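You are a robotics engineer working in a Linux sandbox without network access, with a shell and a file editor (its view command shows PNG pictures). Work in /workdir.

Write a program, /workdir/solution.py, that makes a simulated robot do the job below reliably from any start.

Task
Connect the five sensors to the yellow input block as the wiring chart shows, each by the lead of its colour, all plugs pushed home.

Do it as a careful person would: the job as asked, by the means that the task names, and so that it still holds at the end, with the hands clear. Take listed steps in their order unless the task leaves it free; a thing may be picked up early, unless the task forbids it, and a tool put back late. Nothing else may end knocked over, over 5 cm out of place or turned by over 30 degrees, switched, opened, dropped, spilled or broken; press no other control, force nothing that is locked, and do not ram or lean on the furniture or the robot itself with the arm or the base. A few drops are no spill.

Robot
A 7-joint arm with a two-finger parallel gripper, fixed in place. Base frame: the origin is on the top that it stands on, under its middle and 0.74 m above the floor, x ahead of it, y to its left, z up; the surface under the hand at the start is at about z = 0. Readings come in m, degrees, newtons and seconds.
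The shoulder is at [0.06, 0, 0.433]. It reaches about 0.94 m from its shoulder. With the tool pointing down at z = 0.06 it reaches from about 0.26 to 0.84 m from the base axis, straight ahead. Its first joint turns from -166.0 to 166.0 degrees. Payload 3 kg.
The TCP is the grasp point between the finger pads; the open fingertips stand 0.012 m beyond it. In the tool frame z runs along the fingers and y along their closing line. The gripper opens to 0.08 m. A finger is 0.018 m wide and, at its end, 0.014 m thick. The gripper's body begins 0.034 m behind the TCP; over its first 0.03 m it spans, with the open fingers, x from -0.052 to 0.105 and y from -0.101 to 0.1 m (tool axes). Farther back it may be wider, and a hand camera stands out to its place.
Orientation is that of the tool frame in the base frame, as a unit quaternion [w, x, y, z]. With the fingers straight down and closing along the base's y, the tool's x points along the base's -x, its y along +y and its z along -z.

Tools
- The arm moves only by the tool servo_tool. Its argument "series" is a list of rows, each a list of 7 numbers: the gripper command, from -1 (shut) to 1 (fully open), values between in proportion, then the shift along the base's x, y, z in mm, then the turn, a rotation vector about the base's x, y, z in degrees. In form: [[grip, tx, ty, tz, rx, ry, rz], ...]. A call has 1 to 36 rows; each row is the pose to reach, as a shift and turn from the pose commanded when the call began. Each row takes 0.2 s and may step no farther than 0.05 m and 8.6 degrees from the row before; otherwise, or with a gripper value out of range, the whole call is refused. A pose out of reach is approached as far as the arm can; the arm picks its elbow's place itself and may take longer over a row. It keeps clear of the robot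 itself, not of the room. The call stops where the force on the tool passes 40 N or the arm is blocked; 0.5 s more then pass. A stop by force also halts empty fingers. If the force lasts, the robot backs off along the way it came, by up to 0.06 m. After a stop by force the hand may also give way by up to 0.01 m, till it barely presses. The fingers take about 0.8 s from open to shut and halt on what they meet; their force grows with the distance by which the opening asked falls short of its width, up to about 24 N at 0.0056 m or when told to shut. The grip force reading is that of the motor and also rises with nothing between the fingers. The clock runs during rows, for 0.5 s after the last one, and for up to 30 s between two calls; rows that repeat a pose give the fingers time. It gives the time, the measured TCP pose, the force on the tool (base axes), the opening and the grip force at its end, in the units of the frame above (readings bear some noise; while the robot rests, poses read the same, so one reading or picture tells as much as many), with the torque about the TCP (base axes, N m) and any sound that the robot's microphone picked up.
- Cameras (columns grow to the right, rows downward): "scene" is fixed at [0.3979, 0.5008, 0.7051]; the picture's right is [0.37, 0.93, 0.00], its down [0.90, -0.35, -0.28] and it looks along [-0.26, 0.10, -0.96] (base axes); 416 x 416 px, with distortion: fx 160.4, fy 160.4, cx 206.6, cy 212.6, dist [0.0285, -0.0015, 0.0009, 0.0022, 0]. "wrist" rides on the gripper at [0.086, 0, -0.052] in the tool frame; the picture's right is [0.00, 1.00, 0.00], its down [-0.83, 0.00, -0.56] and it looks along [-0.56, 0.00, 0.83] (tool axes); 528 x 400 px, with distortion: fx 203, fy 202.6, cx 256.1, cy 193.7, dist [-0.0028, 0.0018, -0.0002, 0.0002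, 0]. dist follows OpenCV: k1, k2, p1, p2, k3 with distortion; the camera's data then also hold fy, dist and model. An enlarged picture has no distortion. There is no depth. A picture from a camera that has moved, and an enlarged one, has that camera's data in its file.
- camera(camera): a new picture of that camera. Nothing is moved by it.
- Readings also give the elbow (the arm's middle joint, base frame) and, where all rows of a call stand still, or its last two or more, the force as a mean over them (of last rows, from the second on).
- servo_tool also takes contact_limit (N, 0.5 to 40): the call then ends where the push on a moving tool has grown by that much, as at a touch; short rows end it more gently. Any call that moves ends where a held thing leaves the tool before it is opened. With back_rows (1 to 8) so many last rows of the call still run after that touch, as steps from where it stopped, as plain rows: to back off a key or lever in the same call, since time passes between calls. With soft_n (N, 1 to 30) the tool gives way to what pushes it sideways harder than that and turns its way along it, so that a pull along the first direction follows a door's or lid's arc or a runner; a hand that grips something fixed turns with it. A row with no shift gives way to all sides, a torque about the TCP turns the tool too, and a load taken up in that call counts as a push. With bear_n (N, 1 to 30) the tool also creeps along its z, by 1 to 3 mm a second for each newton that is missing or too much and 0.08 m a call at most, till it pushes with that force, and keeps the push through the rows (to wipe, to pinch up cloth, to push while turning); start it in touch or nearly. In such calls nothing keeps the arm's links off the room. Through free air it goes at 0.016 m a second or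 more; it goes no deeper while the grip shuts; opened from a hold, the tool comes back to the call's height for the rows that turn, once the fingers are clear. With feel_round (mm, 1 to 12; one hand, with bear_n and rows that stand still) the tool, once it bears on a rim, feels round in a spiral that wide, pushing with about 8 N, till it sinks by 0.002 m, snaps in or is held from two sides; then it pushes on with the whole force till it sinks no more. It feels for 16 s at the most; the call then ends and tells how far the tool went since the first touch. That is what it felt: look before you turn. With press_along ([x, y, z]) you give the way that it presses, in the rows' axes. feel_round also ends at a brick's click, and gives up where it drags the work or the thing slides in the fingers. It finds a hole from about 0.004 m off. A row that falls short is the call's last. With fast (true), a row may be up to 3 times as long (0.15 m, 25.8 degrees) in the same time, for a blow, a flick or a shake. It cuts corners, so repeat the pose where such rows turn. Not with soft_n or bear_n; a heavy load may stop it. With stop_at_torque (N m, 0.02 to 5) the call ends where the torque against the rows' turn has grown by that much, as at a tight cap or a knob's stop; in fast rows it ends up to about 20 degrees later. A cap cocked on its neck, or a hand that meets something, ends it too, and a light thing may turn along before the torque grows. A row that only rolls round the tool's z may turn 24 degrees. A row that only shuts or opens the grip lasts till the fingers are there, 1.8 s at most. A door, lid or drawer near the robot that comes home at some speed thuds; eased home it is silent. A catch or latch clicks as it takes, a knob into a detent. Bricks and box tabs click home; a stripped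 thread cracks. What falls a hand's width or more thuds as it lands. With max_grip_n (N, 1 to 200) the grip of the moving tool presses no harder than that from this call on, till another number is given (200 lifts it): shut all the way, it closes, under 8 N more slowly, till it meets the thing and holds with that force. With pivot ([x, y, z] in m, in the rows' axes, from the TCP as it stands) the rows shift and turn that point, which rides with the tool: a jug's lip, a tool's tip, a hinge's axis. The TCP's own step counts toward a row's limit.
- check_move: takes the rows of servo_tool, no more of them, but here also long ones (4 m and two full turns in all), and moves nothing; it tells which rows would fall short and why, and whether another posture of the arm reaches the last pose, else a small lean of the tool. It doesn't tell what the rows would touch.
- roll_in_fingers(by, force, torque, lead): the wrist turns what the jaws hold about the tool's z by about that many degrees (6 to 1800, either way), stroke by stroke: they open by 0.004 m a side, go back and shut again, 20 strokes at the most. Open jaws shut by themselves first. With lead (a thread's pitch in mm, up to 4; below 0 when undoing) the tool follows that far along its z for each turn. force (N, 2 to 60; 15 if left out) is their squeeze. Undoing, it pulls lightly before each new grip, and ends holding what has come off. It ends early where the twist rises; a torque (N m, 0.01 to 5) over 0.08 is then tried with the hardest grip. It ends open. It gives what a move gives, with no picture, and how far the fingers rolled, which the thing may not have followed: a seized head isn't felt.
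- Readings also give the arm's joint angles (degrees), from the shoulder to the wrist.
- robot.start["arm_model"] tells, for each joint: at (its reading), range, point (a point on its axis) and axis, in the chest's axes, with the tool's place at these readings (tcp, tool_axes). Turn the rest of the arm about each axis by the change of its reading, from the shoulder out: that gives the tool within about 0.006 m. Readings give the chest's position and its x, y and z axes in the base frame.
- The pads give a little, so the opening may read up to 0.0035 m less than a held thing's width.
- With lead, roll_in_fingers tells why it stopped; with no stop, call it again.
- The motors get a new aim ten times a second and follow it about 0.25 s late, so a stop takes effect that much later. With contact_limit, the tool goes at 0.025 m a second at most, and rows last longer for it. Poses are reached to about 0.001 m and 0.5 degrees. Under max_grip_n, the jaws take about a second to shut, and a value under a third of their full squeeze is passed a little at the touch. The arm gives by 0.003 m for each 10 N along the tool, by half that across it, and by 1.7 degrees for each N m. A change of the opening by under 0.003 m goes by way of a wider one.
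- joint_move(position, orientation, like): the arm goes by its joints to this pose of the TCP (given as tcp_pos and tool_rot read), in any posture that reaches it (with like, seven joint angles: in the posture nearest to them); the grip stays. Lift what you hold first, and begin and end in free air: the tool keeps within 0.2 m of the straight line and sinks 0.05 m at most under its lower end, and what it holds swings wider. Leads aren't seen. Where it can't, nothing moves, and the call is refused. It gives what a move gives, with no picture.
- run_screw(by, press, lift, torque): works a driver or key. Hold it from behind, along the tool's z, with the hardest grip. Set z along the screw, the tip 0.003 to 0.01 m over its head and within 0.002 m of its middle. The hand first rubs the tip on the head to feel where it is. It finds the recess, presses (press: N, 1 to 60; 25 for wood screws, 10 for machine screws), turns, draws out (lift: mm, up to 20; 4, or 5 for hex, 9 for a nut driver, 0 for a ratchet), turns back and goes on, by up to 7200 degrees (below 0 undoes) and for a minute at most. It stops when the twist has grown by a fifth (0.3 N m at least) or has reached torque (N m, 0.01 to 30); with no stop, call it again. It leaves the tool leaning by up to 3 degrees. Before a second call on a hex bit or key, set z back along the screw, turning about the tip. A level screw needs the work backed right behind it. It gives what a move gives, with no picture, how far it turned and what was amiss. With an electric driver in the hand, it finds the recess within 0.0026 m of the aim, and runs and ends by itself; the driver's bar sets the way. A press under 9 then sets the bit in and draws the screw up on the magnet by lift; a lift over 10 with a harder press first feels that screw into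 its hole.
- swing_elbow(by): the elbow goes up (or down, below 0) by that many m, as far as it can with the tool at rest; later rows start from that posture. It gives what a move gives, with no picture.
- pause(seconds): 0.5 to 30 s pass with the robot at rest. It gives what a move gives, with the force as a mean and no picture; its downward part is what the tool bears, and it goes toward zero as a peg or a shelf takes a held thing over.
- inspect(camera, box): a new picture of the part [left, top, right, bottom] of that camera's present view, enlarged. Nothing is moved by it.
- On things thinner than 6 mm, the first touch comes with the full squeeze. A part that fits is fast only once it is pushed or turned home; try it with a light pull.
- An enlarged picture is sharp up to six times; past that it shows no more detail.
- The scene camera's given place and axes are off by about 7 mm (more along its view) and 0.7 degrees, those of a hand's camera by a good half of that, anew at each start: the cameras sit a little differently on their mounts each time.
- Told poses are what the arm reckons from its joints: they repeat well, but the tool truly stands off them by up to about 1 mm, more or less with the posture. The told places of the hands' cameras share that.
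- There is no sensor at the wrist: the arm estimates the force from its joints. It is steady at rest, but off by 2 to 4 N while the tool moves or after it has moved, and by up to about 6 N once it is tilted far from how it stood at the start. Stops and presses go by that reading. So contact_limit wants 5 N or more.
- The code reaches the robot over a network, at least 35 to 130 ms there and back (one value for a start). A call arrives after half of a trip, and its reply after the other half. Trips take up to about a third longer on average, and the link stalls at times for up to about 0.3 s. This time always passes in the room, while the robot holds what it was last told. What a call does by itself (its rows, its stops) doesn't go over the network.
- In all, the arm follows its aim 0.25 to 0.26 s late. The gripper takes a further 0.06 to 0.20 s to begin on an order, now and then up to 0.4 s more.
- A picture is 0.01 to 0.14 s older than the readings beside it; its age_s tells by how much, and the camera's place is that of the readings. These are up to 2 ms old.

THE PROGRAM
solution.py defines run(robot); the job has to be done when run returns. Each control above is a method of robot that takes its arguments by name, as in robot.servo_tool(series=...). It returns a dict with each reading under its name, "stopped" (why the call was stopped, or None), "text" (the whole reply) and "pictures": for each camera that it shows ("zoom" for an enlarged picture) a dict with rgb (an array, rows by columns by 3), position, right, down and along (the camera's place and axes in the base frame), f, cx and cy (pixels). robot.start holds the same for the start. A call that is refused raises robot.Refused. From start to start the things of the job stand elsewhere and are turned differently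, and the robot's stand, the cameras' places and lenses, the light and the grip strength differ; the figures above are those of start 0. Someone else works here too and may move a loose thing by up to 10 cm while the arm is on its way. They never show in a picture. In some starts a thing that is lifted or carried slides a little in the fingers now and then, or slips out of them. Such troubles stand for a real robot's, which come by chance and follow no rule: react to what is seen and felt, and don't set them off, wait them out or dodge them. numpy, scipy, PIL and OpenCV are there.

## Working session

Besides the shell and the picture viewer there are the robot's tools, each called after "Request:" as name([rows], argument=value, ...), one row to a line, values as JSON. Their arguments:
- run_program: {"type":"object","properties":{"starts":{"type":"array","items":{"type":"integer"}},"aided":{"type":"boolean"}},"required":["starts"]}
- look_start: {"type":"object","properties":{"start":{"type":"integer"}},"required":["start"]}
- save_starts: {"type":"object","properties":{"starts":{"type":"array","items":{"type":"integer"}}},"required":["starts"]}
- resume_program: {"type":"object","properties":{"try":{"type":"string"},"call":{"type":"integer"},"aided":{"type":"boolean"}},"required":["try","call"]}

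Start 0 reads:
time: 0.0
tcp_pos: [-0.0023, 0.3362, 0.3144]
tool_rot: [0.0, 0.0, 1.0, 0.0]
contact_force: [0.0, 0.0, 0.0]
wrist_torque: [0.0, 0.0, 0.0]
opening: 0.0801
grip_force: 0.1
joint angles: [64.2, -32.1, 40.6, 162.8, 28.6, 46.3, 79.6]
elbow: [-0.038, -0.08, 0.7337]
chest position: [0.0002, -0.0001, 0.4331]
chest axes: [[1.0, 0.0, 0.0], [0.0, 1.0, 0.0], [0.0, 0.0, 1.0]]
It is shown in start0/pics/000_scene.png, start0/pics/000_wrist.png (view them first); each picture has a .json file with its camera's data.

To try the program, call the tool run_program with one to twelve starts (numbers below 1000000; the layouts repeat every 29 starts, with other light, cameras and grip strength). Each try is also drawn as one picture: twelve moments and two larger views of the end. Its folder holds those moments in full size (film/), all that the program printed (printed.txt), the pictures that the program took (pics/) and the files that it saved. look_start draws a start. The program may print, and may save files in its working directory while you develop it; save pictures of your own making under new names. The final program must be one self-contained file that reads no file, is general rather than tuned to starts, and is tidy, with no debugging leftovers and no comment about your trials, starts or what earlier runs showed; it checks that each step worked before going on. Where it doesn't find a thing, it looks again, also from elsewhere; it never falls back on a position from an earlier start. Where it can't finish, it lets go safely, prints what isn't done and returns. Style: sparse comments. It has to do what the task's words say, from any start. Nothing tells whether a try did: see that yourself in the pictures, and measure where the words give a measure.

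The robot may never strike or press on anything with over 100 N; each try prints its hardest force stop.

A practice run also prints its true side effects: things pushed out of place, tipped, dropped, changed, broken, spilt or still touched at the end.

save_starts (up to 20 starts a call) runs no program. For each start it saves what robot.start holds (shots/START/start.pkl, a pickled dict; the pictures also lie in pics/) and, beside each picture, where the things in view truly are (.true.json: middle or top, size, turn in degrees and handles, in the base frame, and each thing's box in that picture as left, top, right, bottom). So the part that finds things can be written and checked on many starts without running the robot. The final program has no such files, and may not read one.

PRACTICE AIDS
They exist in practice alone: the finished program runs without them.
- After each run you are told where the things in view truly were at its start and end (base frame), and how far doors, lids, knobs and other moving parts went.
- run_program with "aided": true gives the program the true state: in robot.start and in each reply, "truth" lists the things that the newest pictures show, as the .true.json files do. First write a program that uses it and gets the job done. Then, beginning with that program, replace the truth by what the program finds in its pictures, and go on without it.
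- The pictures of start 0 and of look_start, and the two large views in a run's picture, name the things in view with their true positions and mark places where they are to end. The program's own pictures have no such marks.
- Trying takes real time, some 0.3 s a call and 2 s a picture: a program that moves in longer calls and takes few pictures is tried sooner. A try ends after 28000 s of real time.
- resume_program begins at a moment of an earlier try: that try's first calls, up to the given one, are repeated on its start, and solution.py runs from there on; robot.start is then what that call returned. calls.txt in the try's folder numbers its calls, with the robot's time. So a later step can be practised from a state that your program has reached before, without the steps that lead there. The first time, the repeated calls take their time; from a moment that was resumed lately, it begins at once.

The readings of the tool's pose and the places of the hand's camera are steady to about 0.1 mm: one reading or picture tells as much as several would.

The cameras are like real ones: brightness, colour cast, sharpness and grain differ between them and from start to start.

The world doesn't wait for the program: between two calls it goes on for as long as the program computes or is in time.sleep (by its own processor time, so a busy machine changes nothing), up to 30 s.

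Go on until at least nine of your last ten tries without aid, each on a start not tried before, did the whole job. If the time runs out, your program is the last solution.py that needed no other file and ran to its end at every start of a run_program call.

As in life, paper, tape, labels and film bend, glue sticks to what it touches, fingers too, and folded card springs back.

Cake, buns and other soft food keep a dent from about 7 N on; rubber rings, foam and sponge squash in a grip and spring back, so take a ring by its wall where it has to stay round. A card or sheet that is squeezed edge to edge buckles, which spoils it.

```bash
cd /workdir; ls -laR . | head -50; cat start0/pics/*.json; nproc; free -g; python3 -c "import cv2, scipy, numpy; print(cv2.__version__, scipy.__version__, numpy.__version__)"
```

```text
.:
total 16
drwxr-xr-x  4 agent agent 4096 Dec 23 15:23 .
drwxr-xr-x 22 root  root  4096 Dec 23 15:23 ..
drwxr-xr-x  2 agent agent 4096 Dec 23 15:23 pics
drwxr-xr-x  3 agent agent 4096 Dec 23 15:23 start0

./pics:
total 8
drwxr-xr-x 2 agent agent 4096 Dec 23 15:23 .
drwxr-xr-x 4 agent agent 4096 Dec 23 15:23 ..

./start0:
total 12
drwxr-xr-x 3 agent agent 4096 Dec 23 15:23 .
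drwxr-xr-x 4 agent agent 4096 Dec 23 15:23 ..
drwxr-xr-x 2 agent agent 4096 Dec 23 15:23 pics

./start0/pics:
total 572
drwxr-xr-x 2 agent agent   4096 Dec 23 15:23 .
drwxr-xr-x 3 agent agent   4096 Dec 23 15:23 ..
-rw-r--r-- 1 agent agent    272 Jan  1  1970 000_scene.json
-rw-r--r-- 1 agent agent 218991 Jan  1  1970 000_scene.png
-rw-r--r-- 1 agent agent    275 Jan  1  1970 000_wrist.json
-rw-r--r-- 1 agent agent 346058 Jan  1  1970 000_wrist.png
{"position": [0.3979, 0.5008, 0.7051], "right": [0.3651, 0.931, 0.0], "down": [0.895, -0.351, -0.2753], "along": [-0.2563, 0.1005, -0.9614], "f": 160.4, "cx": 206.6, "cy": 212.6, "fy": 160.4, "dist": [0.0285, -0.0015, 0.0009, 0.0022, 0], "model": "radial", "age_s": 0.094}{"position": [-0.0875, 0.3358, 0.366], "right": [0.003, 1.0, -0.0005], "down": [0.8276, -0.0022, 0.5613], "along": [0.5613, -0.0021, -0.8276], "f": 203.0, "cx": 256.1, "cy": 193.7, "fy": 202.6, "dist": [-0.0028, 0.0018, -0.0002, 0.0002, 0], "model": "radial", "age_s": 0.083}2
               total        used        free      shared  buff/cache   available
Mem:               3           0           3           0           0           3
Swap:              0           0           0
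4.12.0 1.16.1 2.3.5
```

View /workdir/start0/pics/000_scene.png

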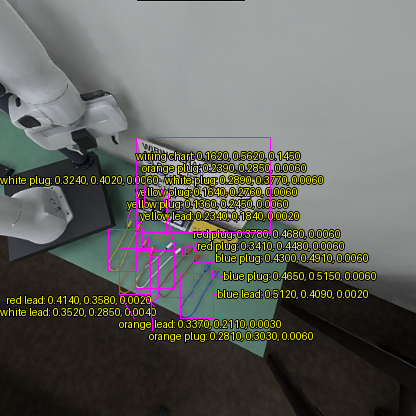

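View /workdir/start0/pics/000_wrist.png

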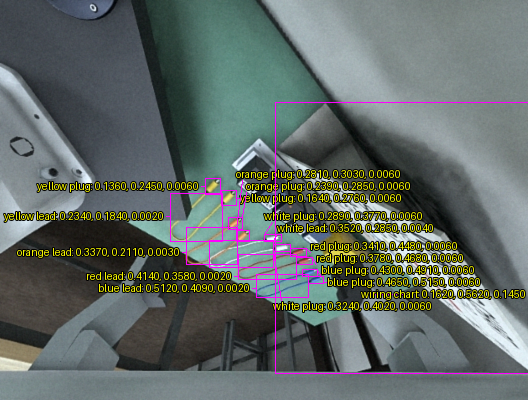

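Request:
save_starts(starts=[0,1,2,3,4,5,6,7,8,9])

```text
shots/0: start.pkl, pics/000_scene.true.json, pics/000_wrist.true.json
shots/1: start.pkl, pics/000_scene.true.json, pics/000_wrist.true.json
shots/2: start.pkl, pics/000_scene.true.json, pics/000_wrist.true.json
shots/3: start.pkl, pics/000_scene.true.json, pics/000_wrist.true.json
shots/4: start.pkl, pics/000_scene.true.json, pics/000_wrist.true.json
shots/5: start.pkl, pics/000_scene.true.json, pics/000_wrist.true.json
shots/6: start.pkl, pics/000_scene.true.json, pics/000_wrist.true.json
shots/7: start.pkl, pics/000_scene.true.json, pics/000_wrist.true.json
shots/8: start.pkl, pics/000_scene.true.json, pics/000_wrist.true.json
shots/9: start.pkl, pics/000_scene.true.json, pics/000_wrist.true.json
```

Request:
look_start(start=1)

```text
time: 0.0
tcp_pos: [0.3224, 0.3667, 0.2891]
tool_rot: [0.0, 0.0, 1.0, 0.0]
contact_force: [0.0, 0.0, 0.0]
wrist_torque: [0.0, 0.0, 0.0]
opening: 0.0801
grip_force: 0.1
joint angles: [52.6, -3.1, 1.8, 146.0, 0.2, 37.0, 54.3]
elbow: [0.0978, 0.0541, 0.7527]
chest position: [-0.0002, 0.0, 0.4333]
chest axes: [[1.0, 0.0, 0.0], [0.0, 1.0, 0.0], [0.0, 0.0, 1.0]]
pictures: runs/002_start1/pics/000_scene.png, runs/002_start1/pics/000_wrist.png
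```

```bash
cd /workdir; ls -R shots/0 runs; cat shots/0/pics/000_scene.true.json; echo; python3 -c "
import pickle
d=pickle.load(open('shots/0/start.pkl','rb'))
for k,v in d.items():
    if k=='pictures':
        for c,p in v.items():
            print(c,{a:(b.shape if a=='rgb' else b) for a,b in p.items()})
    else: print(k,v)
"
```

```text
runs:
002_start1

runs/002_start1:
pics

runs/002_start1/pics:
000_scene.json
000_scene.png
000_wrist.json
000_wrist.png

shots/0:
pics
start.pkl

shots/0/pics:
000_scene.json
000_scene.png
000_scene.true.json
000_wrist.json
000_wrist.png
000_wrist.true.json
{"time_s": 0.0, "things": [{"name": "red lead", "centre": [0.414, 0.358, 0.002], "corners": [[0.351, 0.429, 0.006], [0.435, 0.284, 0.002], [0.467, 0.3, 0.002], [0.388, 0.449, 0.006]], "top_z": 0.006, "box": [158, 255, 193, 297]}, {"name": "red plug", "centre": [0.341, 0.448, 0.006], "size": [0.012, 0.012, 0.048], "yaw": 29.0, "tilt": 90, "foot_top_z": [0.0, 0.012], "box": [185, 246, 193, 255]}, {"name": "red plug", "centre": [0.378, 0.468, 0.006], "size": [0.012, 0.012, 0.048], "yaw": 29.0, "tilt": 90, "foot_top_z": [0.0, 0.012], "box": [193, 253, 201, 262]}, {"name": "yellow lead", "centre": [0.234, 0.184, 0.002], "corners": [[0.18, 0.262, 0.006], [0.152, 0.23, 0.006], [0.279, 0.124, 0.002], [0.302, 0.146, 0.002]], "top_z": 0.006, "box": [108, 229, 136, 271]}, {"name": "yellow plug", "centre": [0.136, 0.245, 0.006], "size": [0.012, 0.012, 0.048], "yaw": 48.0, "tilt": 90, "foot_top_z": [0.0, 0.012], "box": [127, 219, 133, 229]}, {"name": "yellow plug", "centre": [0.164, 0.276, 0.006], "size": [0.012, 0.012, 0.048], "yaw": 48.0, "tilt": 90, "foot_top_z": [0.0, 0.012], "box": [136, 222, 141, 232]}, {"name": "blue lead", "centre": [0.512, 0.409, 0.002], "corners": [[0.443, 0.473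, 0.006], [0.541, 0.337, 0.002], [0.566, 0.357, 0.002], [0.477, 0.497, 0.006]], "top_z": 0.006, "box": [180, 273, 213, 318]}, {"name": "blue plug", "centre": [0.43, 0.491, 0.006], "size": [0.012, 0.012, 0.048], "yaw": 34.0, "tilt": 90, "foot_top_z": [0.0, 0.012], "box": [203, 262, 211, 273]}, {"name": "blue plug", "centre": [0.465, 0.515, 0.006], "size": [0.012, 0.012, 0.048], "yaw": 34.0, "tilt": 90, "foot_top_z": [0.0, 0.012], "box": [212, 269, 219, 279]}, {"name": "white lead", "centre": [0.352, 0.285, 0.004], "corners": [[0.297, 0.357, 0.006], [0.372, 0.209, 0.006], [0.402, 0.223, 0.008], [0.331, 0.382, 0.006]], "top_z": 0.008, "box": [135, 250, 174, 288]}, {"name": "white plug", "centre": [0.289, 0.377, 0.006], "size": [0.012, 0.012, 0.048], "yaw": 22.0, "tilt": 90, "foot_top_z": [0.0, 0.012], "box": [165, 241, 174, 250]}, {"name": "white plug", "centre": [0.324, 0.402, 0.006], "size": [0.012, 0.012, 0.048], "yaw": 19.0, "tilt": 90, "foot_top_z": [0.0, 0.012], "box": [174, 247, 182, 255]}, {"name": "orange lead", "centre": [0.337, 0.211, 0.003], "corners": [[0.254, 0.269, 0.006], [0.374, 0.143, 0.002], [0.397, 0.162, 0.002], [0.297, 0.289, 0.007]], "top_z": 0.007, "box": [119, 248, 150, 294]}, {"name": "orange plug", "centre": [0.239, 0.285, 0.006], "size": [0.012, 0.012, 0.048], "yaw": 43.0, "tilt": 90, "foot_top_z": [0.0, 0.012], "box": [142, 237, 148, 248]}, {"name": "orange plug", "centre": [0.281, 0.303, 0.006], "size": [0.012, 0.012, 0.048], "yaw": 49.0, "tilt": 88, "foot_top_z": [-0.001, 0.014], "box": [149, 245, 155, 256]}, {"name": "wiring chart", "centre": [0.162, 0.562, 0.145], "size": [0.42, 0.116, 0.29], "yaw": 46.0, "tilt": 0, "foot_top_z": [0.0, 0.29], "box": [136, 137, 270, 232]}]}
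stopped None
text time: 0.0
tcp_pos: [-0.0023, 0.3362, 0.3144]
tool_rot: [0.0, 0.0, 1.0, 0.0]
contact_force: [0.0, 0.0, 0.0]
wrist_torque: [0.0, 0.0, 0.0]
opening: 0.0801
grip_force: 0.1
joint angles: [64.2, -32.1, 40.6, 162.8, 28.6, 46.3, 79.6]
elbow: [-0.038, -0.08, 0.7337]
chest position: [0.0002, -0.0001, 0.4331]
chest axes: [[1.0, 0.0, 0.0], [0.0, 1.0, 0.0], [0.0, 0.0, 1.0]]
time 0.0
tcp_pos [-0.0023, 0.3362, 0.3144]
tool_rot [0.0, 0.0, 1.0, 0.0]
contact_force [0.0, 0.0, 0.0]
wrist_torque [0.0, 0.0, 0.0]
opening 0.0801
grip_force 0.1
joint angles [64.2, -32.1, 40.6, 162.8, 28.6, 46.3, 79.6]
elbow [-0.038, -0.08, 0.7337]
chest position [0.0002, -0.0001, 0.4331]
chest axes [[1.0, 0.0, 0.0], [0.0, 1.0, 0.0], [0.0, 0.0, 1.0]]
scene {'position': array([0.3979, 0.5008, 0.7051]), 'right': array([0.3651, 0.931 , 0.    ]), 'down': array([ 0.895 , -0.351 , -0.2753]), 'along': array([-0.2563,  0.1005, -0.9614]), 'f': 160.4, 'cx': 206.6, 'cy': 212.6, 'fy': 160.4, 'dist': array([ 0.0285, -0.0015,  0.0009,  0.0022,  0.    ]), 'model': 'radial', 'age_s': 0.094, 'rgb': (416, 416, 3)}
wrist {'position': array([-0.0875,  0.3358,  0.366 ]), 'right': array([ 3.e-03,  1.e+00, -5.e-04]), 'down': array([ 0.8276, -0.0022,  0.5613]), 'along': array([ 0.5613, -0.0021, -0.8276]), 'f': 203.0, 'cx': 256.1, 'cy': 193.7, 'fy': 202.6, 'dist': array([-0.0028,  0.0018, -0.0002,  0.0002,  0.    ]), 'model': 'radial', 'age_s': 0.083, 'rgb': (400, 528, 3)}
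arm_model {'at': [64.2, -32.11, 40.61, 162.84, 28.61, 46.31, 79.6], 'range': [[-164.0, 164.0], [-99.0, 99.0], [-164.0, 164.0], [6.0, 174.0], [-164.0, 164.0], [-33.0, 179.0], [-209.0, 119.0]], 'point': [[0.06, 0.0, 0.0], [0.06, 0.0, 0.0], [-0.0131, -0.1512, 0.2677], [-0.0384, -0.0801, 0.301], [-0.0179, 0.2495, 0.0884], [-0.0179, 0.2495, 0.0884], [-0.002, 0.3361, -0.0186]], 'axis': [[0.0, 0.0, 1.0], [-0.9003, 0.4352, 0.0], [-0.2314, -0.4786, 0.847], [-0.9235, -0.1659, -0.346], [0.1308, 0.7117, -0.6903], [-0.9834, 0.1813, 0.0006], [-0.0005, 0.0007, -1.0]], 'slides': [False, False, False, False, False, False, False], 'tcp': [-0.0021, 0.3362, -0.1186], 'tool_axes': [[-1.0, 0.0008, 0.0005], [0.0008, 1.0, 0.0007], [-0.0005, 0.0007, -1.0]]}
```

```bash
cd /workdir; mkdir -p tmp; python3 -c "
import pickle,cv2,numpy as np
ims=[]
for s in range(6):
    d=pickle.load(open(f'shots/{s}/start.pkl','rb'))
    ims.append(cv2.resize(d['pictures']['scene']['rgb'],None,fx=1.5,fy=1.5,interpolation=cv2.INTER_CUBIC))
    print(s,d['tcp_pos'],d['pictures']['scene']['position'],d['pictures']['scene']['along'],d['pictures']['scene']['f'],d['pictures']['scene']['rgb'].shape,d['pictures']['wrist']['rgb'].shape,d['pictures']['wrist']['f'])
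m=np.vstack([np.hstack(ims[:3]),np.hstack(ims[3:])])
cv2.imwrite('tmp/a.png',m[...,::-1])
"
```

```text
0 [-0.0023, 0.3362, 0.3144] [0.3979 0.5008 0.7051] [-0.2563  0.1005 -0.9614] 160.4 (416, 416, 3) (400, 528, 3) 203.0
1 [0.3224, 0.3667, 0.2891] [ 0.3974 -0.6443  0.7078] [-0.3197  0.7003 -0.6382] 180.0 (416, 416, 3) (400, 528, 3) 203.0
2 [0.4913, 0.2598, 0.3719] [ 0.2196 -0.643   0.5487] [-0.0492  0.8468 -0.5296] 152.2 (416, 416, 3) (400, 528, 3) 203.0
3 [0.4644, -0.1414, 0.3369] [ 0.054  -0.4948  0.7083] [ 0.4963  0.6481 -0.5777] 174.2 (416, 416, 3) (400, 528, 3) 203.0
4 [0.3185, -0.2702, 0.3521] [ 0.2236 -0.6453  0.5474] [ 0.4374  0.5798 -0.6874] 167.7 (416, 416, 3) (400, 528, 3) 203.0
5 [0.4134, 0.2713, 0.3658] [ 0.2206 -0.4939  0.7076] [ 0.071   0.751  -0.6565] 164.1 (416, 416, 3) (400, 528, 3) 203.0
```

View /workdir/tmp/a.png

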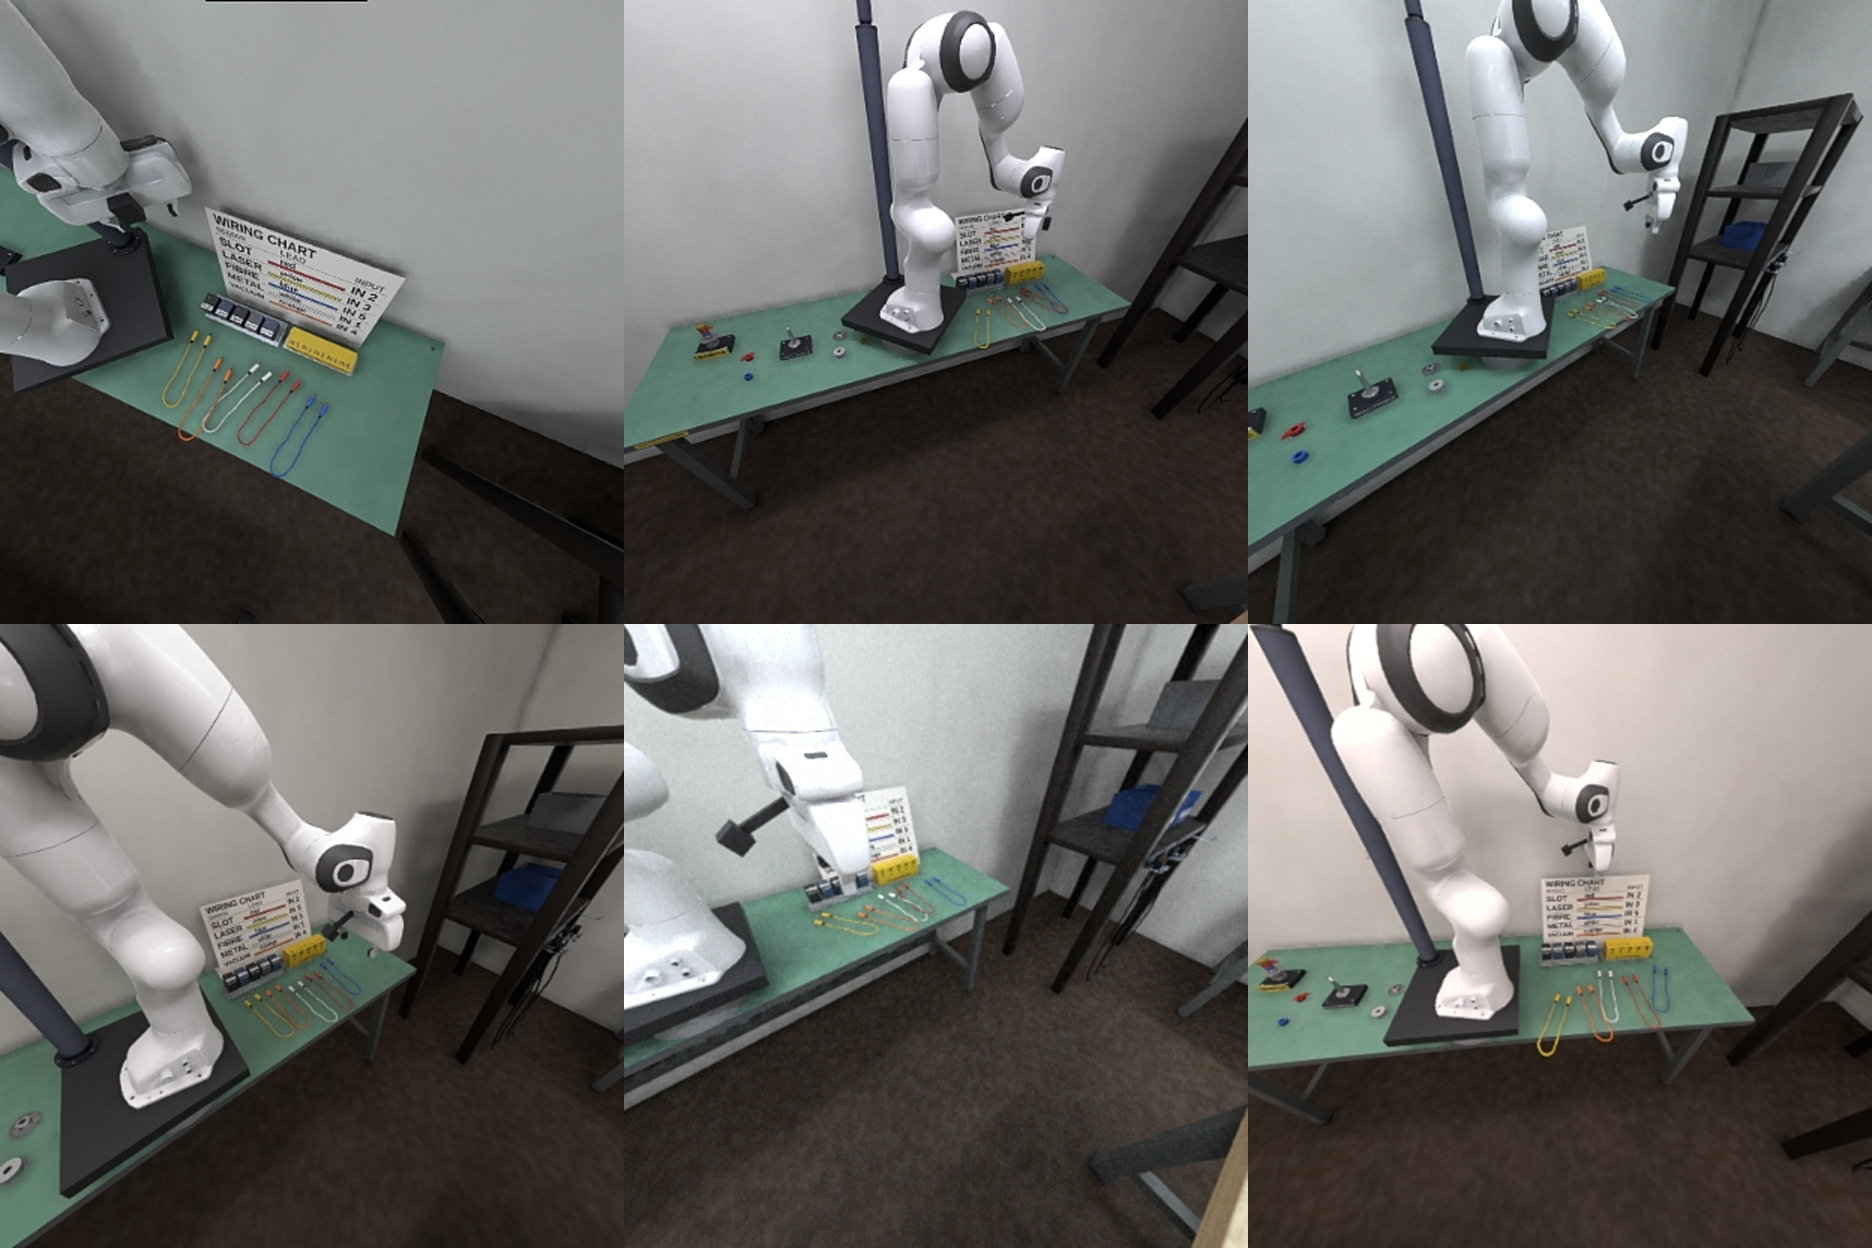

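```bash
cd /workdir; python3 -c "
import pickle,cv2,numpy as np,json
ims=[]
for s in range(9):
    d=pickle.load(open(f'shots/{s}/start.pkl','rb'))
    ims.append(d['pictures']['wrist']['rgb'])
m=np.vstack([np.hstack(ims[:3]),np.hstack(ims[3:6]),np.hstack(ims[6:])])
cv2.imwrite('tmp/a.png',m[...,::-1])
for s in range(10):
    d=pickle.load(open(f'shots/{s}/start.pkl','rb'))
    print(s,d['tcp_pos'],d['joint angles'])
    T={}
    for c in ('scene','wrist'):
        for t in json.load(open(f'shots/{s}/pics/000_{c}.true.json'))['things']:
            T[(t['name'],tuple(t['centre']))]=t
    for k,t in T.items():
        if 'lead' not in k[0]: print('   ',k,t.get('yaw'),t.get('tilt'),t.get('size') if 'plug' not in k[0] else '')
"
```

```text
0 [-0.0023, 0.3362, 0.3144] [64.2, -32.1, 40.6, 162.8, 28.6, 46.3, 79.6]
    ('red plug', (0.341, 0.448, 0.006)) 29.0 90 
    ('red plug', (0.378, 0.468, 0.006)) 29.0 90 
    ('yellow plug', (0.136, 0.245, 0.006)) 48.0 90 
    ('yellow plug', (0.164, 0.276, 0.006)) 48.0 90 
    ('blue plug', (0.43, 0.491, 0.006)) 34.0 90 
    ('blue plug', (0.465, 0.515, 0.006)) 34.0 90 
    ('white plug', (0.289, 0.377, 0.006)) 22.0 90 
    ('white plug', (0.324, 0.402, 0.006)) 19.0 90 
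    ('orange plug', (0.239, 0.285, 0.006)) 43.0 90 
    ('orange plug', (0.281, 0.303, 0.006)) 49.0 88 
    ('wiring chart', (0.162, 0.562, 0.145)) 46.0 0 [0.42, 0.116, 0.29]
1 [0.3224, 0.3667, 0.2891] [52.6, -3.1, 1.8, 146.0, 0.2, 37.0, 54.3]
    ('red plug', (0.35, 0.437, 0.006)) 56.0 90 
    ('red plug', (0.348, 0.471, 0.006)) 66.0 90 
    ('yellow plug', (0.201, 0.224, 0.006)) 15.0 90 
    ('yellow plug', (0.242, 0.235, 0.006)) 15.0 90 
    ('blue plug', (0.398, 0.516, 0.006)) 41.0 90 
    ('blue plug', (0.432, 0.539, 0.006)) 36.0 90 
    ('white plug', (0.304, 0.357, 0.006)) 43.0 90 
    ('white plug', (0.334, 0.386, 0.006)) 43.0 90 
    ('orange plug', (0.226, 0.32, 0.006)) 52.0 90 
    ('orange plug', (0.251, 0.354, 0.006)) 52.0 90 
    ('wiring chart', (0.166, 0.575, 0.145)) 45.0 0 [0.42, 0.116, 0.29]
2 [0.4913, 0.2598, 0.3719] [29.1, -3.4, 2.0, 131.9, 0.1, 51.5, 31.0]
    ('red plug', (0.36, 0.448, 0.006)) 50.0 90 
    ('red plug', (0.387, 0.48, 0.006)) 50.0 90 
    ('blue plug', (0.438, 0.496, 0.006)) 52.0 90 
    ('blue plug', (0.464, 0.529, 0.006)) 52.0 90 
    ('white plug', (0.351, 0.368, 0.006)) -123.0 90 
    ('white plug', (0.379, 0.397, 0.006)) -146.0 90 
    ('orange plug', (0.308, 0.33, 0.006)) 66.0 90 
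3 [0.4644, -0.1414, 0.3369] [12.1, -14.7, -31.8, 147.8, -10.8, 45.2, -11.3]
    ('red plug', (0.508, 0.112, 0.006)) 10.0 90 
    ('red plug', (0.547, 0.102, 0.006)) 3.0 90 
    ('yellow plug', (0.305, 0.141, 0.006)) 8.0 90 
    ('blue plug', (0.6, 0.135, 0.006)) -4.0 90 
    ('blue plug', (0.642, 0.135, 0.006)) -6.0 90 
    ('white plug', (0.423, 0.1, 0.006)) 4.0 90 
    ('white plug', (0.465, 0.102, 0.006)) 4.0 90 
    ('orange plug', (0.345, 0.136, 0.006)) 1.0 90 
    ('orange plug', (0.387, 0.137, 0.006)) 1.0 90 
4 [0.3185, -0.2702, 0.3521] [-46.3, -24.3, 0.0, 156.3, 0.0, 48.0, -46.2]
    ('red plug', (0.628, 0.131, 0.006)) -6.0 90 
    ('red plug', (0.669, 0.145, 0.006)) 0.0 90 
    ('yellow plug', (0.317, 0.116, 0.006)) 36.0 90 
    ('yellow plug', (0.351, 0.141, 0.006)) 36.0 90 
    ('blue plug', (0.756, 0.112, 0.006)) 0.0 90 
    ('white plug', (0.554, 0.128, 0.006)) 13.0 90 
    ('white plug', (0.592, 0.115, 0.007)) 22.0 88 
    ('orange plug', (0.448, 0.07, 0.006)) 31.0 90 
    ('orange plug', (0.484, 0.091, 0.006)) 31.0 90 
5 [0.4134, 0.2713, 0.3658] [39.2, -12.6, -1.6, 143.1, -0.6, 49.4, 37.9]
    ('red plug', (0.53, 0.088, 0.006)) 7.0 90 
    ('red plug', (0.572, 0.093, 0.006)) 2.0 90 
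    ('yellow plug', (0.271, 0.031, 0.006)) -23.0 90 
    ('yellow plug', (0.31, 0.015, 0.006)) -23.0 90 
    ('blue plug', (0.664, 0.137, 0.006)) -24.0 90 
    ('blue plug', (0.702, 0.12, 0.006)) -24.0 90 
    ('white plug', (0.443, 0.128, 0.006)) -8.0 90 
    ('white plug', (0.485, 0.122, 0.006)) -8.0 90 
    ('orange plug', (0.354, 0.055, 0.006)) 9.0 90 
    ('orange plug', (0.395, 0.061, 0.006)) 9.0 90 
    ('wiring chart', (0.45, 0.332, 0.145)) 0.0 0 [0.42, 0.116, 0.29]
6 [0.2396, 0.2351, 0.3597] [10.4, -55.8, 44.5, 165.4, 39.0, 66.7, 21.7]
    ('red plug', (0.568, 0.061, 0.006)) 18.0 90 
    ('red plug', (0.608, 0.074, 0.006)) 18.0 90 
    ('yellow plug', (0.33, -0.005, 0.006)) -7.0 90 
    ('yellow plug', (0.395, -0.016, 0.006)) -19.0 90 
    ('blue plug', (0.673, 0.035, 0.006)) 18.0 90 
    ('blue plug', (0.713, 0.048, 0.006)) 18.0 90 
    ('white plug', (0.47, 0.036, 0.006)) -29.0 90 
    ('white plug', (0.509, 0.029, 0.006)) -28.0 90 
    ('orange plug', (0.375, 0.087, 0.006)) -4.0 90 
    ('orange plug', (0.416, 0.082, 0.006)) -6.0 90 
    ('wiring chart', (0.5, 0.282, 0.145)) 0.0 0 [0.42, 0.116, 0.29]
7 [0.4473, -0.1487, 0.336] [7.1, -16.8, -28.8, 150.3, -11.3, 45.0, -12.5]
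    ('red plug', (0.527, 0.113, 0.006)) -11.0 90 
    ('red plug', (0.568, 0.104, 0.006)) -11.0 90 
    ('yellow plug', (0.258, 0.134, 0.006)) -20.0 90 
    ('yellow plug', (0.297, 0.12, 0.006)) -20.0 90 
    ('blue plug', (0.667, 0.128, 0.006)) -15.0 90 
    ('blue plug', (0.708, 0.118, 0.006)) -15.0 90 
    ('white plug', (0.424, 0.095, 0.006)) -11.0 90 
    ('white plug', (0.465, 0.087, 0.006)) -11.0 90 
    ('orange plug', (0.338, 0.133, 0.006)) -3.0 90 
    ('orange plug', (0.38, 0.131, 0.006)) -3.0 90 
8 [0.3975, -0.2784, 0.3667] [10.5, -21.3, -49.3, 143.7, -20.4, 52.3, -24.0]
    ('red plug', (0.521, 0.106, 0.006)) 7.0 90 
    ('red plug', (0.563, 0.111, 0.006)) 7.0 90 
    ('yellow plug', (0.25, 0.051, 0.006)) -7.0 90 
    ('yellow plug', (0.291, 0.046, 0.006)) -7.0 90 
    ('blue plug', (0.643, 0.132, 0.006)) -13.0 90 
    ('blue plug', (0.684, 0.122, 0.006)) -13.0 90 
    ('white plug', (0.442, 0.127, 0.006)) -3.0 90 
    ('white plug', (0.484, 0.125, 0.006)) -3.0 90 
    ('orange plug', (0.354, 0.066, 0.006)) 12.0 90 
    ('orange plug', (0.395, 0.074, 0.006)) 12.0 90 
9 [0.5119, -0.2126, 0.3055] [-23.8, 2.3, -1.4, 136.2, 0.0, 41.4, -25.3]
    ('red plug', (0.578, 0.099, 0.006)) 6.0 90 
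    ('red plug', (0.62, 0.104, 0.006)) 6.0 90 
    ('yellow plug', (0.357, 0.107, 0.006)) 1.0 90 
    ('blue plug', (0.653, 0.099, 0.006)) 8.0 90 
    ('blue plug', (0.695, 0.104, 0.006)) 8.0 90 
    ('white plug', (0.496, 0.12, 0.006)) 13.0 90 
    ('white plug', (0.537, 0.13, 0.006)) 13.0 90 
    ('orange plug', (0.402, 0.102, 0.006)) 21.0 90 
    ('orange plug', (0.441, 0.118, 0.006)) 21.0 90 
```

View /workdir/tmp/a.png

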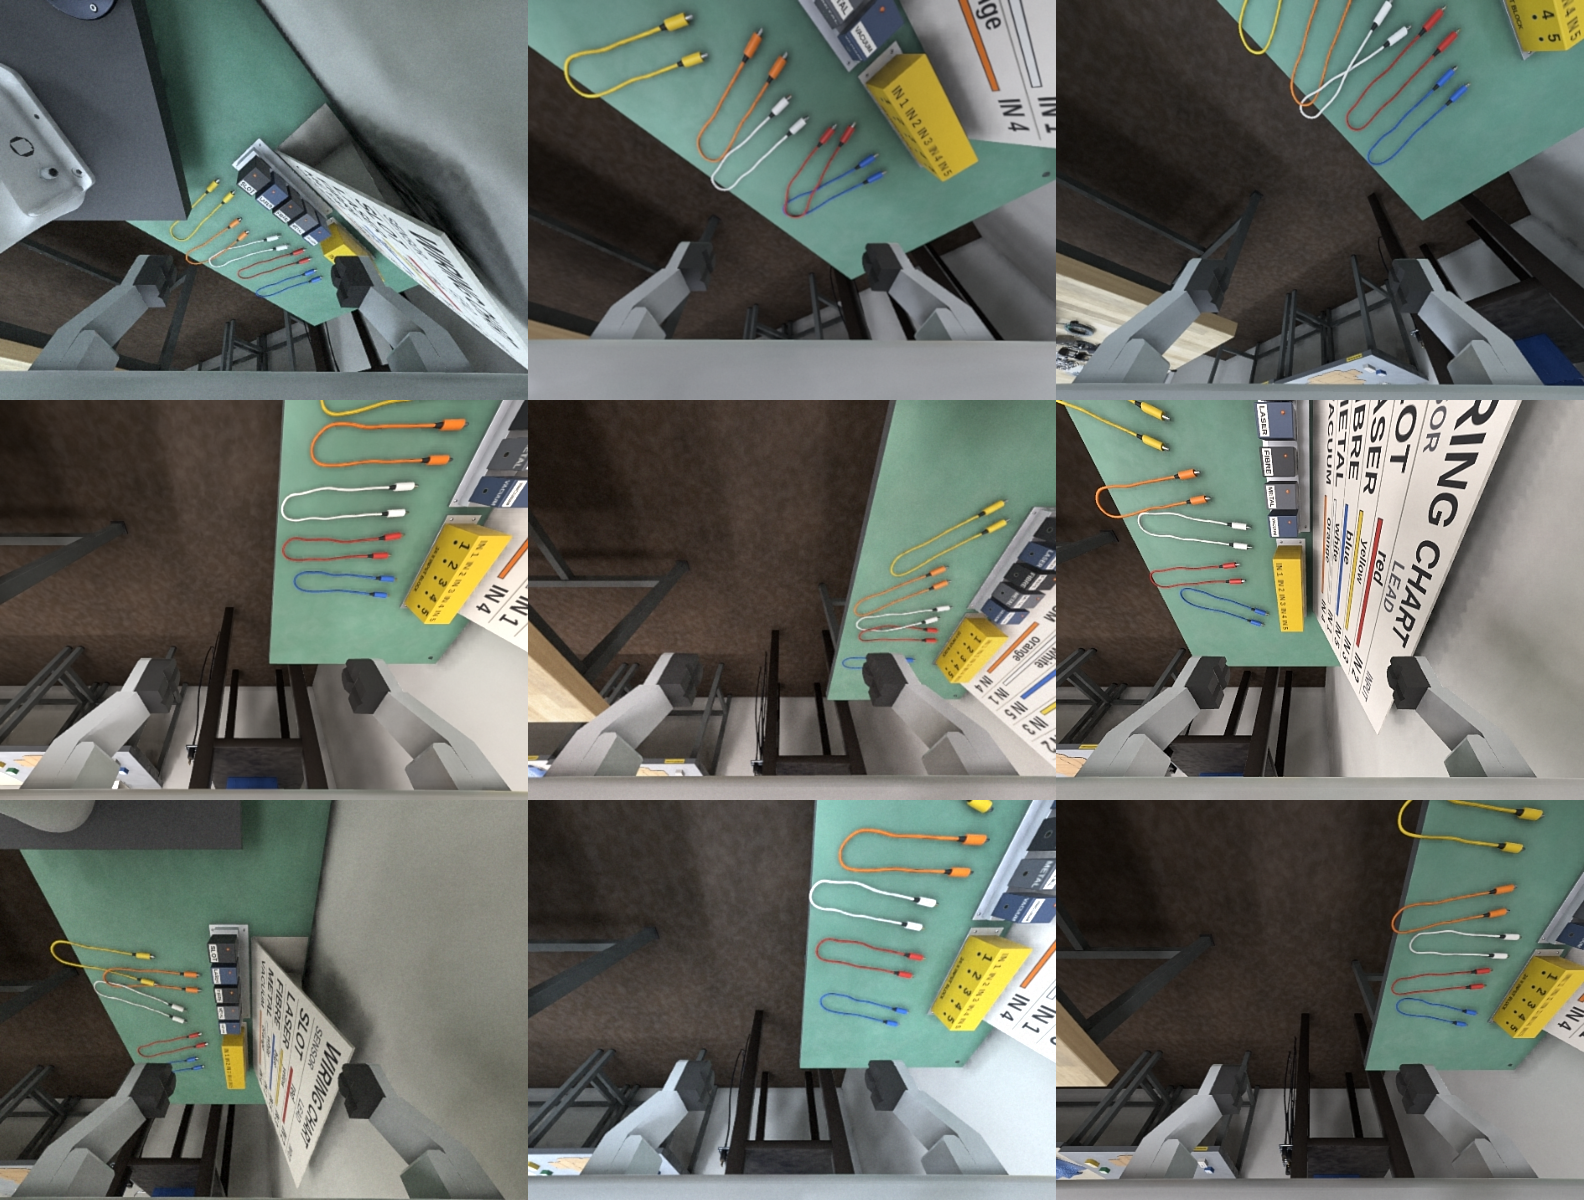

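Request:
save_starts(starts=[10,11,12,13,14,15,16,17,18,19,20,21,22,23,24,25,26,27,28])

```text
shots/10: start.pkl, pics/000_scene.true.json, pics/000_wrist.true.json
shots/11: start.pkl, pics/000_scene.true.json, pics/000_wrist.true.json
shots/12: start.pkl, pics/000_scene.true.json, pics/000_wrist.true.json
shots/13: start.pkl, pics/000_scene.true.json, pics/000_wrist.true.json
shots/14: start.pkl, pics/000_scene.true.json, pics/000_wrist.true.json
shots/15: start.pkl, pics/000_scene.true.json, pics/000_wrist.true.json
shots/16: start.pkl, pics/000_scene.true.json, pics/000_wrist.true.json
shots/17: start.pkl, pics/000_scene.true.json, pics/000_wrist.true.json
shots/18: start.pkl, pics/000_scene.true.json, pics/000_wrist.true.json
shots/19: start.pkl, pics/000_scene.true.json, pics/000_wrist.true.json
shots/20: start.pkl, pics/000_scene.true.json, pics/000_wrist.true.json
shots/21: start.pkl, pics/000_scene.true.json, pics/000_wrist.true.json
shots/22: start.pkl, pics/000_scene.true.json, pics/000_wrist.true.json
shots/23: start.pkl, pics/000_scene.true.json, pics/000_wrist.true.json
shots/24: start.pkl, pics/000_scene.true.json, pics/000_wrist.true.json
shots/25: start.pkl, pics/000_scene.true.json, pics/000_wrist.true.json
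shots/26: start.pkl, pics/000_scene.true.json, pics/000_wrist.true.json
shots/27: start.pkl, pics/000_scene.true.json, pics/000_wrist.true.json
shots/28: start.pkl, pics/000_scene.true.json, pics/000_wrist.true.json
```

```bash
cd /workdir; python3 -c "
import pickle,cv2,numpy as np,json
for part,rng in enumerate([range(9,21),range(21,29)]):
    ims=[]
    for s in rng:
        d=pickle.load(open(f'shots/{s}/start.pkl','rb'))
        im=d['pictures']['wrist']['rgb'].copy()
        cv2.putText(im,str(s),(5,25),0,1,(255,0,255),2)
        ims.append(im)
    m=np.vstack([np.hstack(ims[i:i+4]) for i in range(0,len(ims),4)])
    cv2.imwrite(f'tmp/w{part}.png',m[...,::-1])
ims=[]
for s in range(6,30):
    d=pickle.load(open(f'shots/{s%29}/start.pkl','rb'))
    im=d['pictures']['scene']['rgb'].copy()
    cv2.putText(im,str(s),(5,25),0,1,(255,0,255),2)
    ims.append(im)
m=np.vstack([np.hstack(ims[i:i+4]) for i in range(0,12,4)])
cv2.imwrite(f'tmp/s0.png',m[...,::-1])
m=np.vstack([np.hstack(ims[i:i+4]) for i in range(12,24,4)])
cv2.imwrite(f'tmp/s1.png',m[...,::-1])
for s in range(10,29):
    d=pickle.load(open(f'shots/{s}/start.pkl','rb'))
    print(s,d['tcp_pos'],d['joint angles'],d['pictures']['scene']['position'])
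    T={}
    for c in ('scene','wrist'):
        for t in json.load(open(f'shots/{s}/pics/000_{c}.true.json'))['things']:
            T[(t['name'],tuple(t['centre']))]=t
    print('    ',' '.join(f\"{k[0][:3]}({k[1][0]:.2f},{k[1][1]:.2f},{t.get('yaw'):.0f})\" for k,t in T.items() if 'lead' not in k[0]))
"
```

```text
10 [0.4342, 0.1659, 0.3483] [22.4, -17.2, 1.6, 150.6, 0.6, 46.6, 23.4] [ 0.0551 -0.6457  0.7082]
     red(0.52,0.15,-8) red(0.56,0.14,-8) blu(0.68,0.14,29) blu(0.71,0.16,29) whi(0.43,0.08,7) whi(0.47,0.08,7) ora(0.36,0.12,27) ora(0.40,0.14,27) wir(0.45,0.33,0)
11 [0.3204, 0.355, 0.2797] [51.4, -3.4, 2.4, 148.2, 0.2, 35.1, 53.6] [ 0.4025 -0.4941  0.708 ]
     red(0.37,0.44,41) red(0.41,0.47,41) yel(0.24,0.21,52) yel(0.26,0.24,52) blu(0.42,0.54,56) blu(0.44,0.57,56) whi(0.30,0.38,44) whi(0.33,0.41,41) ora(0.25,0.31,64) ora(0.26,0.34,63) wir(0.15,0.55,45)
12 [0.3115, 0.2676, 0.3126] [45.2, -20.4, 1.7, 159.9, 0.9, 40.5, 46.1] [ 0.0522 -0.6441  0.7078]
     red(0.52,0.12,3) red(0.56,0.13,3) yel(0.23,0.10,-26) yel(0.27,0.09,-26) blu(0.60,0.14,-7) blu(0.64,0.13,-7) whi(0.44,0.08,20) whi(0.49,0.09,15) ora(0.35,0.11,13) ora(0.40,0.13,19) wir(0.45,0.33,0)
13 [0.5386, 0.0157, 0.372] [0.4, -7.4, 1.5, 136.5, 0.3, 50.9, 1.8] [ 0.2227 -0.6425  0.7114]
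     
14 [0.543, -0.0137, 0.2712] [-21.5, 4.3, 19.7, 140.4, -2.5, 35.6, 0.2] [ 0.2247 -0.6445  0.5494]
     red(0.61,0.10,-5) red(0.65,0.10,-5) blu(0.73,0.07,32) blu(0.77,0.09,32) whi(0.52,0.04,10) whi(0.56,0.04,10) ora(0.42,0.08,7) ora(0.46,0.09,7) wir(0.55,0.28,0)
15 [0.4433, 0.1225, 0.3306] [17.1, -16.3, 0.6, 152.8, 0.2, 43.5, 17.6] [ 0.2223 -0.4945  0.7074]
     red(0.50,0.10,2) red(0.55,0.10,2) yel(0.25,0.08,13) yel(0.29,0.09,13) blu(0.69,0.10,29) blu(0.72,0.12,29) whi(0.43,0.04,10) whi(0.47,0.04,10) ora(0.34,0.05,19) ora(0.38,0.06,19) wir(0.45,0.28,0)
16 [0.2014, 0.3966, 0.2849] [67.4, -7.1, 3.0, 151.7, 0.6, 35.3, 70.0] [0.3985 0.5003 0.705 ]
     red(0.35,0.47,36) red(0.38,0.49,32) yel(0.28,0.24,33) yel(0.32,0.26,33) blu(0.45,0.54,64) blu(0.46,0.58,64) whi(0.31,0.39,60) whi(0.33,0.41,54) ora(0.20,0.33,26) ora(0.23,0.35,26) wir(0.15,0.55,45)
17 [0.4853, -0.0104, 0.2828] [11.7, -6.3, -13.4, 150.9, -2.5, 35.2, 0.4] [ 0.3989 -0.6458  0.7061]
     red(0.61,0.04,12) red(0.65,0.05,9) yel(0.36,0.04,4) blu(0.72,0.08,-23) blu(0.76,0.07,-25) whi(0.53,0.03,2) whi(0.57,0.03,2) ora(0.43,0.03,-17) ora(0.46,0.02,-20) wir(0.55,0.28,0)
18 [0.4601, -0.2565, 0.3297] [-32.6, -4.1, 0.0, 139.8, 0.0, 44.2, -32.6] [ 0.0537 -0.4947  0.7081]
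     red(0.56,0.13,-7) red(0.60,0.12,-7) yel(0.31,0.08,22) yel(0.35,0.08,26) blu(0.65,0.10,20) blu(0.69,0.11,20) whi(0.48,0.12,-21) whi(0.51,0.10,-14) ora(0.39,0.13,-173) ora(0.42,0.14,159)
19 [0.4764, -0.0913, 0.3418] [5.0, -14.0, -17.6, 147.9, -5.9, 45.6, -7.9] [ 0.0548 -0.494   0.5502]
     red(0.49,0.08,-155) red(0.53,0.09,180) yel(0.26,0.07,31) yel(0.30,0.09,39) blu(0.62,0.13,-13) blu(0.66,0.12,-13) whi(0.43,0.13,3) whi(0.47,0.13,3) ora(0.35,0.09,-15) ora(0.40,0.07,-13)
20 [0.1725, 0.4172, 0.2787] [72.0, -4.4, 3.0, 149.8, 0.4, 34.7, 74.7] [ 0.2225 -0.6442  0.7078]
     red(0.37,0.43,43) red(0.40,0.46,43) yel(0.19,0.21,54) yel(0.21,0.24,54) blu(0.43,0.50,63) blu(0.45,0.54,63) whi(0.30,0.36,19) whi(0.34,0.37,18) ora(0.23,0.30,57) ora(0.26,0.33,58) wir(0.15,0.55,45)
21 [0.2021, 0.3923, 0.3135] [68.7, -11.6, 1.4, 151.1, 0.4, 40.6, 69.9] [0.399  0.4977 0.7034]
     red(0.34,0.44,37) red(0.38,0.46,37) yel(0.19,0.26,53) yel(0.21,0.28,55) blu(0.44,0.51,27) blu(0.48,0.53,27) whi(0.28,0.38,46) whi(0.31,0.41,46) ora(0.24,0.32,-133) ora(0.25,0.34,-159) wir(0.15,0.55,45)
22 [0.3082, 0.3493, 0.347] [53.0, -13.6, 1.7, 147.3, 0.5, 46.3, 54.3] [ 0.2216 -0.6423  0.7106]
     red(0.34,0.47,47) red(0.37,0.50,47) yel(0.18,0.23,71) yel(0.19,0.27,71) blu(0.45,0.56,59) blu(0.47,0.59,59) whi(0.32,0.36,55) whi(0.34,0.40,55) ora(0.27,0.29,62) ora(0.28,0.33,62) wir(0.16,0.57,45)
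23 [0.5005, -0.0321, 0.2951] [21.9, -5.8, -26.4, 147.4, -4.4, 37.9, -1.3] [ 0.2216 -0.4944  0.5473]
     red(0.58,0.09,4) red(0.62,0.09,4) blu(0.76,0.23,7) blu(0.80,0.23,7) whi(0.49,0.09,-19) whi(0.54,0.07,-19) ora(0.41,0.13,-9) ora(0.46,0.12,-9) wir(0.50,0.33,0)
24 [0.5147, 0.1017, 0.3216] [10.4, -4.6, 2.2, 141.9, 0.2, 42.8, 12.4] [ 0.2229 -0.4945  0.7077]
     red(0.57,0.13,7) red(0.60,0.14,6) yel(0.32,0.00,19) yel(0.36,0.01,16) blu(0.68,0.09,11) blu(0.72,0.10,11) whi(0.48,0.10,27) whi(0.52,0.12,21) ora(0.40,0.08,1) ora(0.44,0.09,-2) wir(0.51,0.33,1)
25 [0.5092, -0.0393, 0.3155] [16.1, -6.8, -21.3, 144.9, -3.5, 41.4, -2.0] [ 0.4003 -0.4948  0.7067]
     red(0.56,0.03,-25) red(0.60,0.01,-25) yel(0.32,-0.00,-21) yel(0.35,-0.02,-21) blu(0.69,0.05,-33) blu(0.73,0.03,-33) whi(0.48,-0.00,-19) whi(0.51,-0.02,-22) ora(0.40,0.02,1) ora(0.43,0.02,-1) wir(0.48,0.23,1)
26 [0.4769, 0.0912, 0.2929] [9.9, -7.3, 2.5, 150.3, 0.7, 37.0, 12.0] [ 0.2253 -0.4982  0.707 ]
     red(0.60,-0.01,9) red(0.65,-0.01,9) yel(0.37,-0.05,-21) yel(0.41,-0.07,-20) blu(0.76,0.02,-12) blu(0.80,0.01,-12) whi(0.53,0.03,33) whi(0.57,0.06,33) ora(0.43,0.02,-22) ora(0.48,0.02,-20) wir(0.55,0.23,0)
27 [0.547, 0.0574, 0.3501] [4.7, -3.6, 2.0, 135.7, 0.2, 47.9, 6.6] [ 0.3982 -0.6435  0.5485]
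     red(0.52,0.13,-18) red(0.56,0.11,-13) blu(0.61,0.12,17) blu(0.65,0.14,17) whi(0.44,0.09,16) whi(0.48,0.09,17) wir(0.46,0.33,0)
28 [0.5134, 0.2211, 0.3371] [25.3, -0.1, 0.7, 133.7, 0.0, 46.5, 26.0] [ 0.2235 -0.4942  0.7084]
     red(0.57,0.10,-13) red(0.61,0.10,-13) yel(0.33,0.07,-2) yel(0.37,0.07,-2) blu(0.67,0.11,12) blu(0.71,0.12,12) whi(0.50,0.08,-28) whi(0.51,0.06,-27) ora(0.41,0.15,5) ora(0.45,0.15,0) wir(0.50,0.33,0)
```

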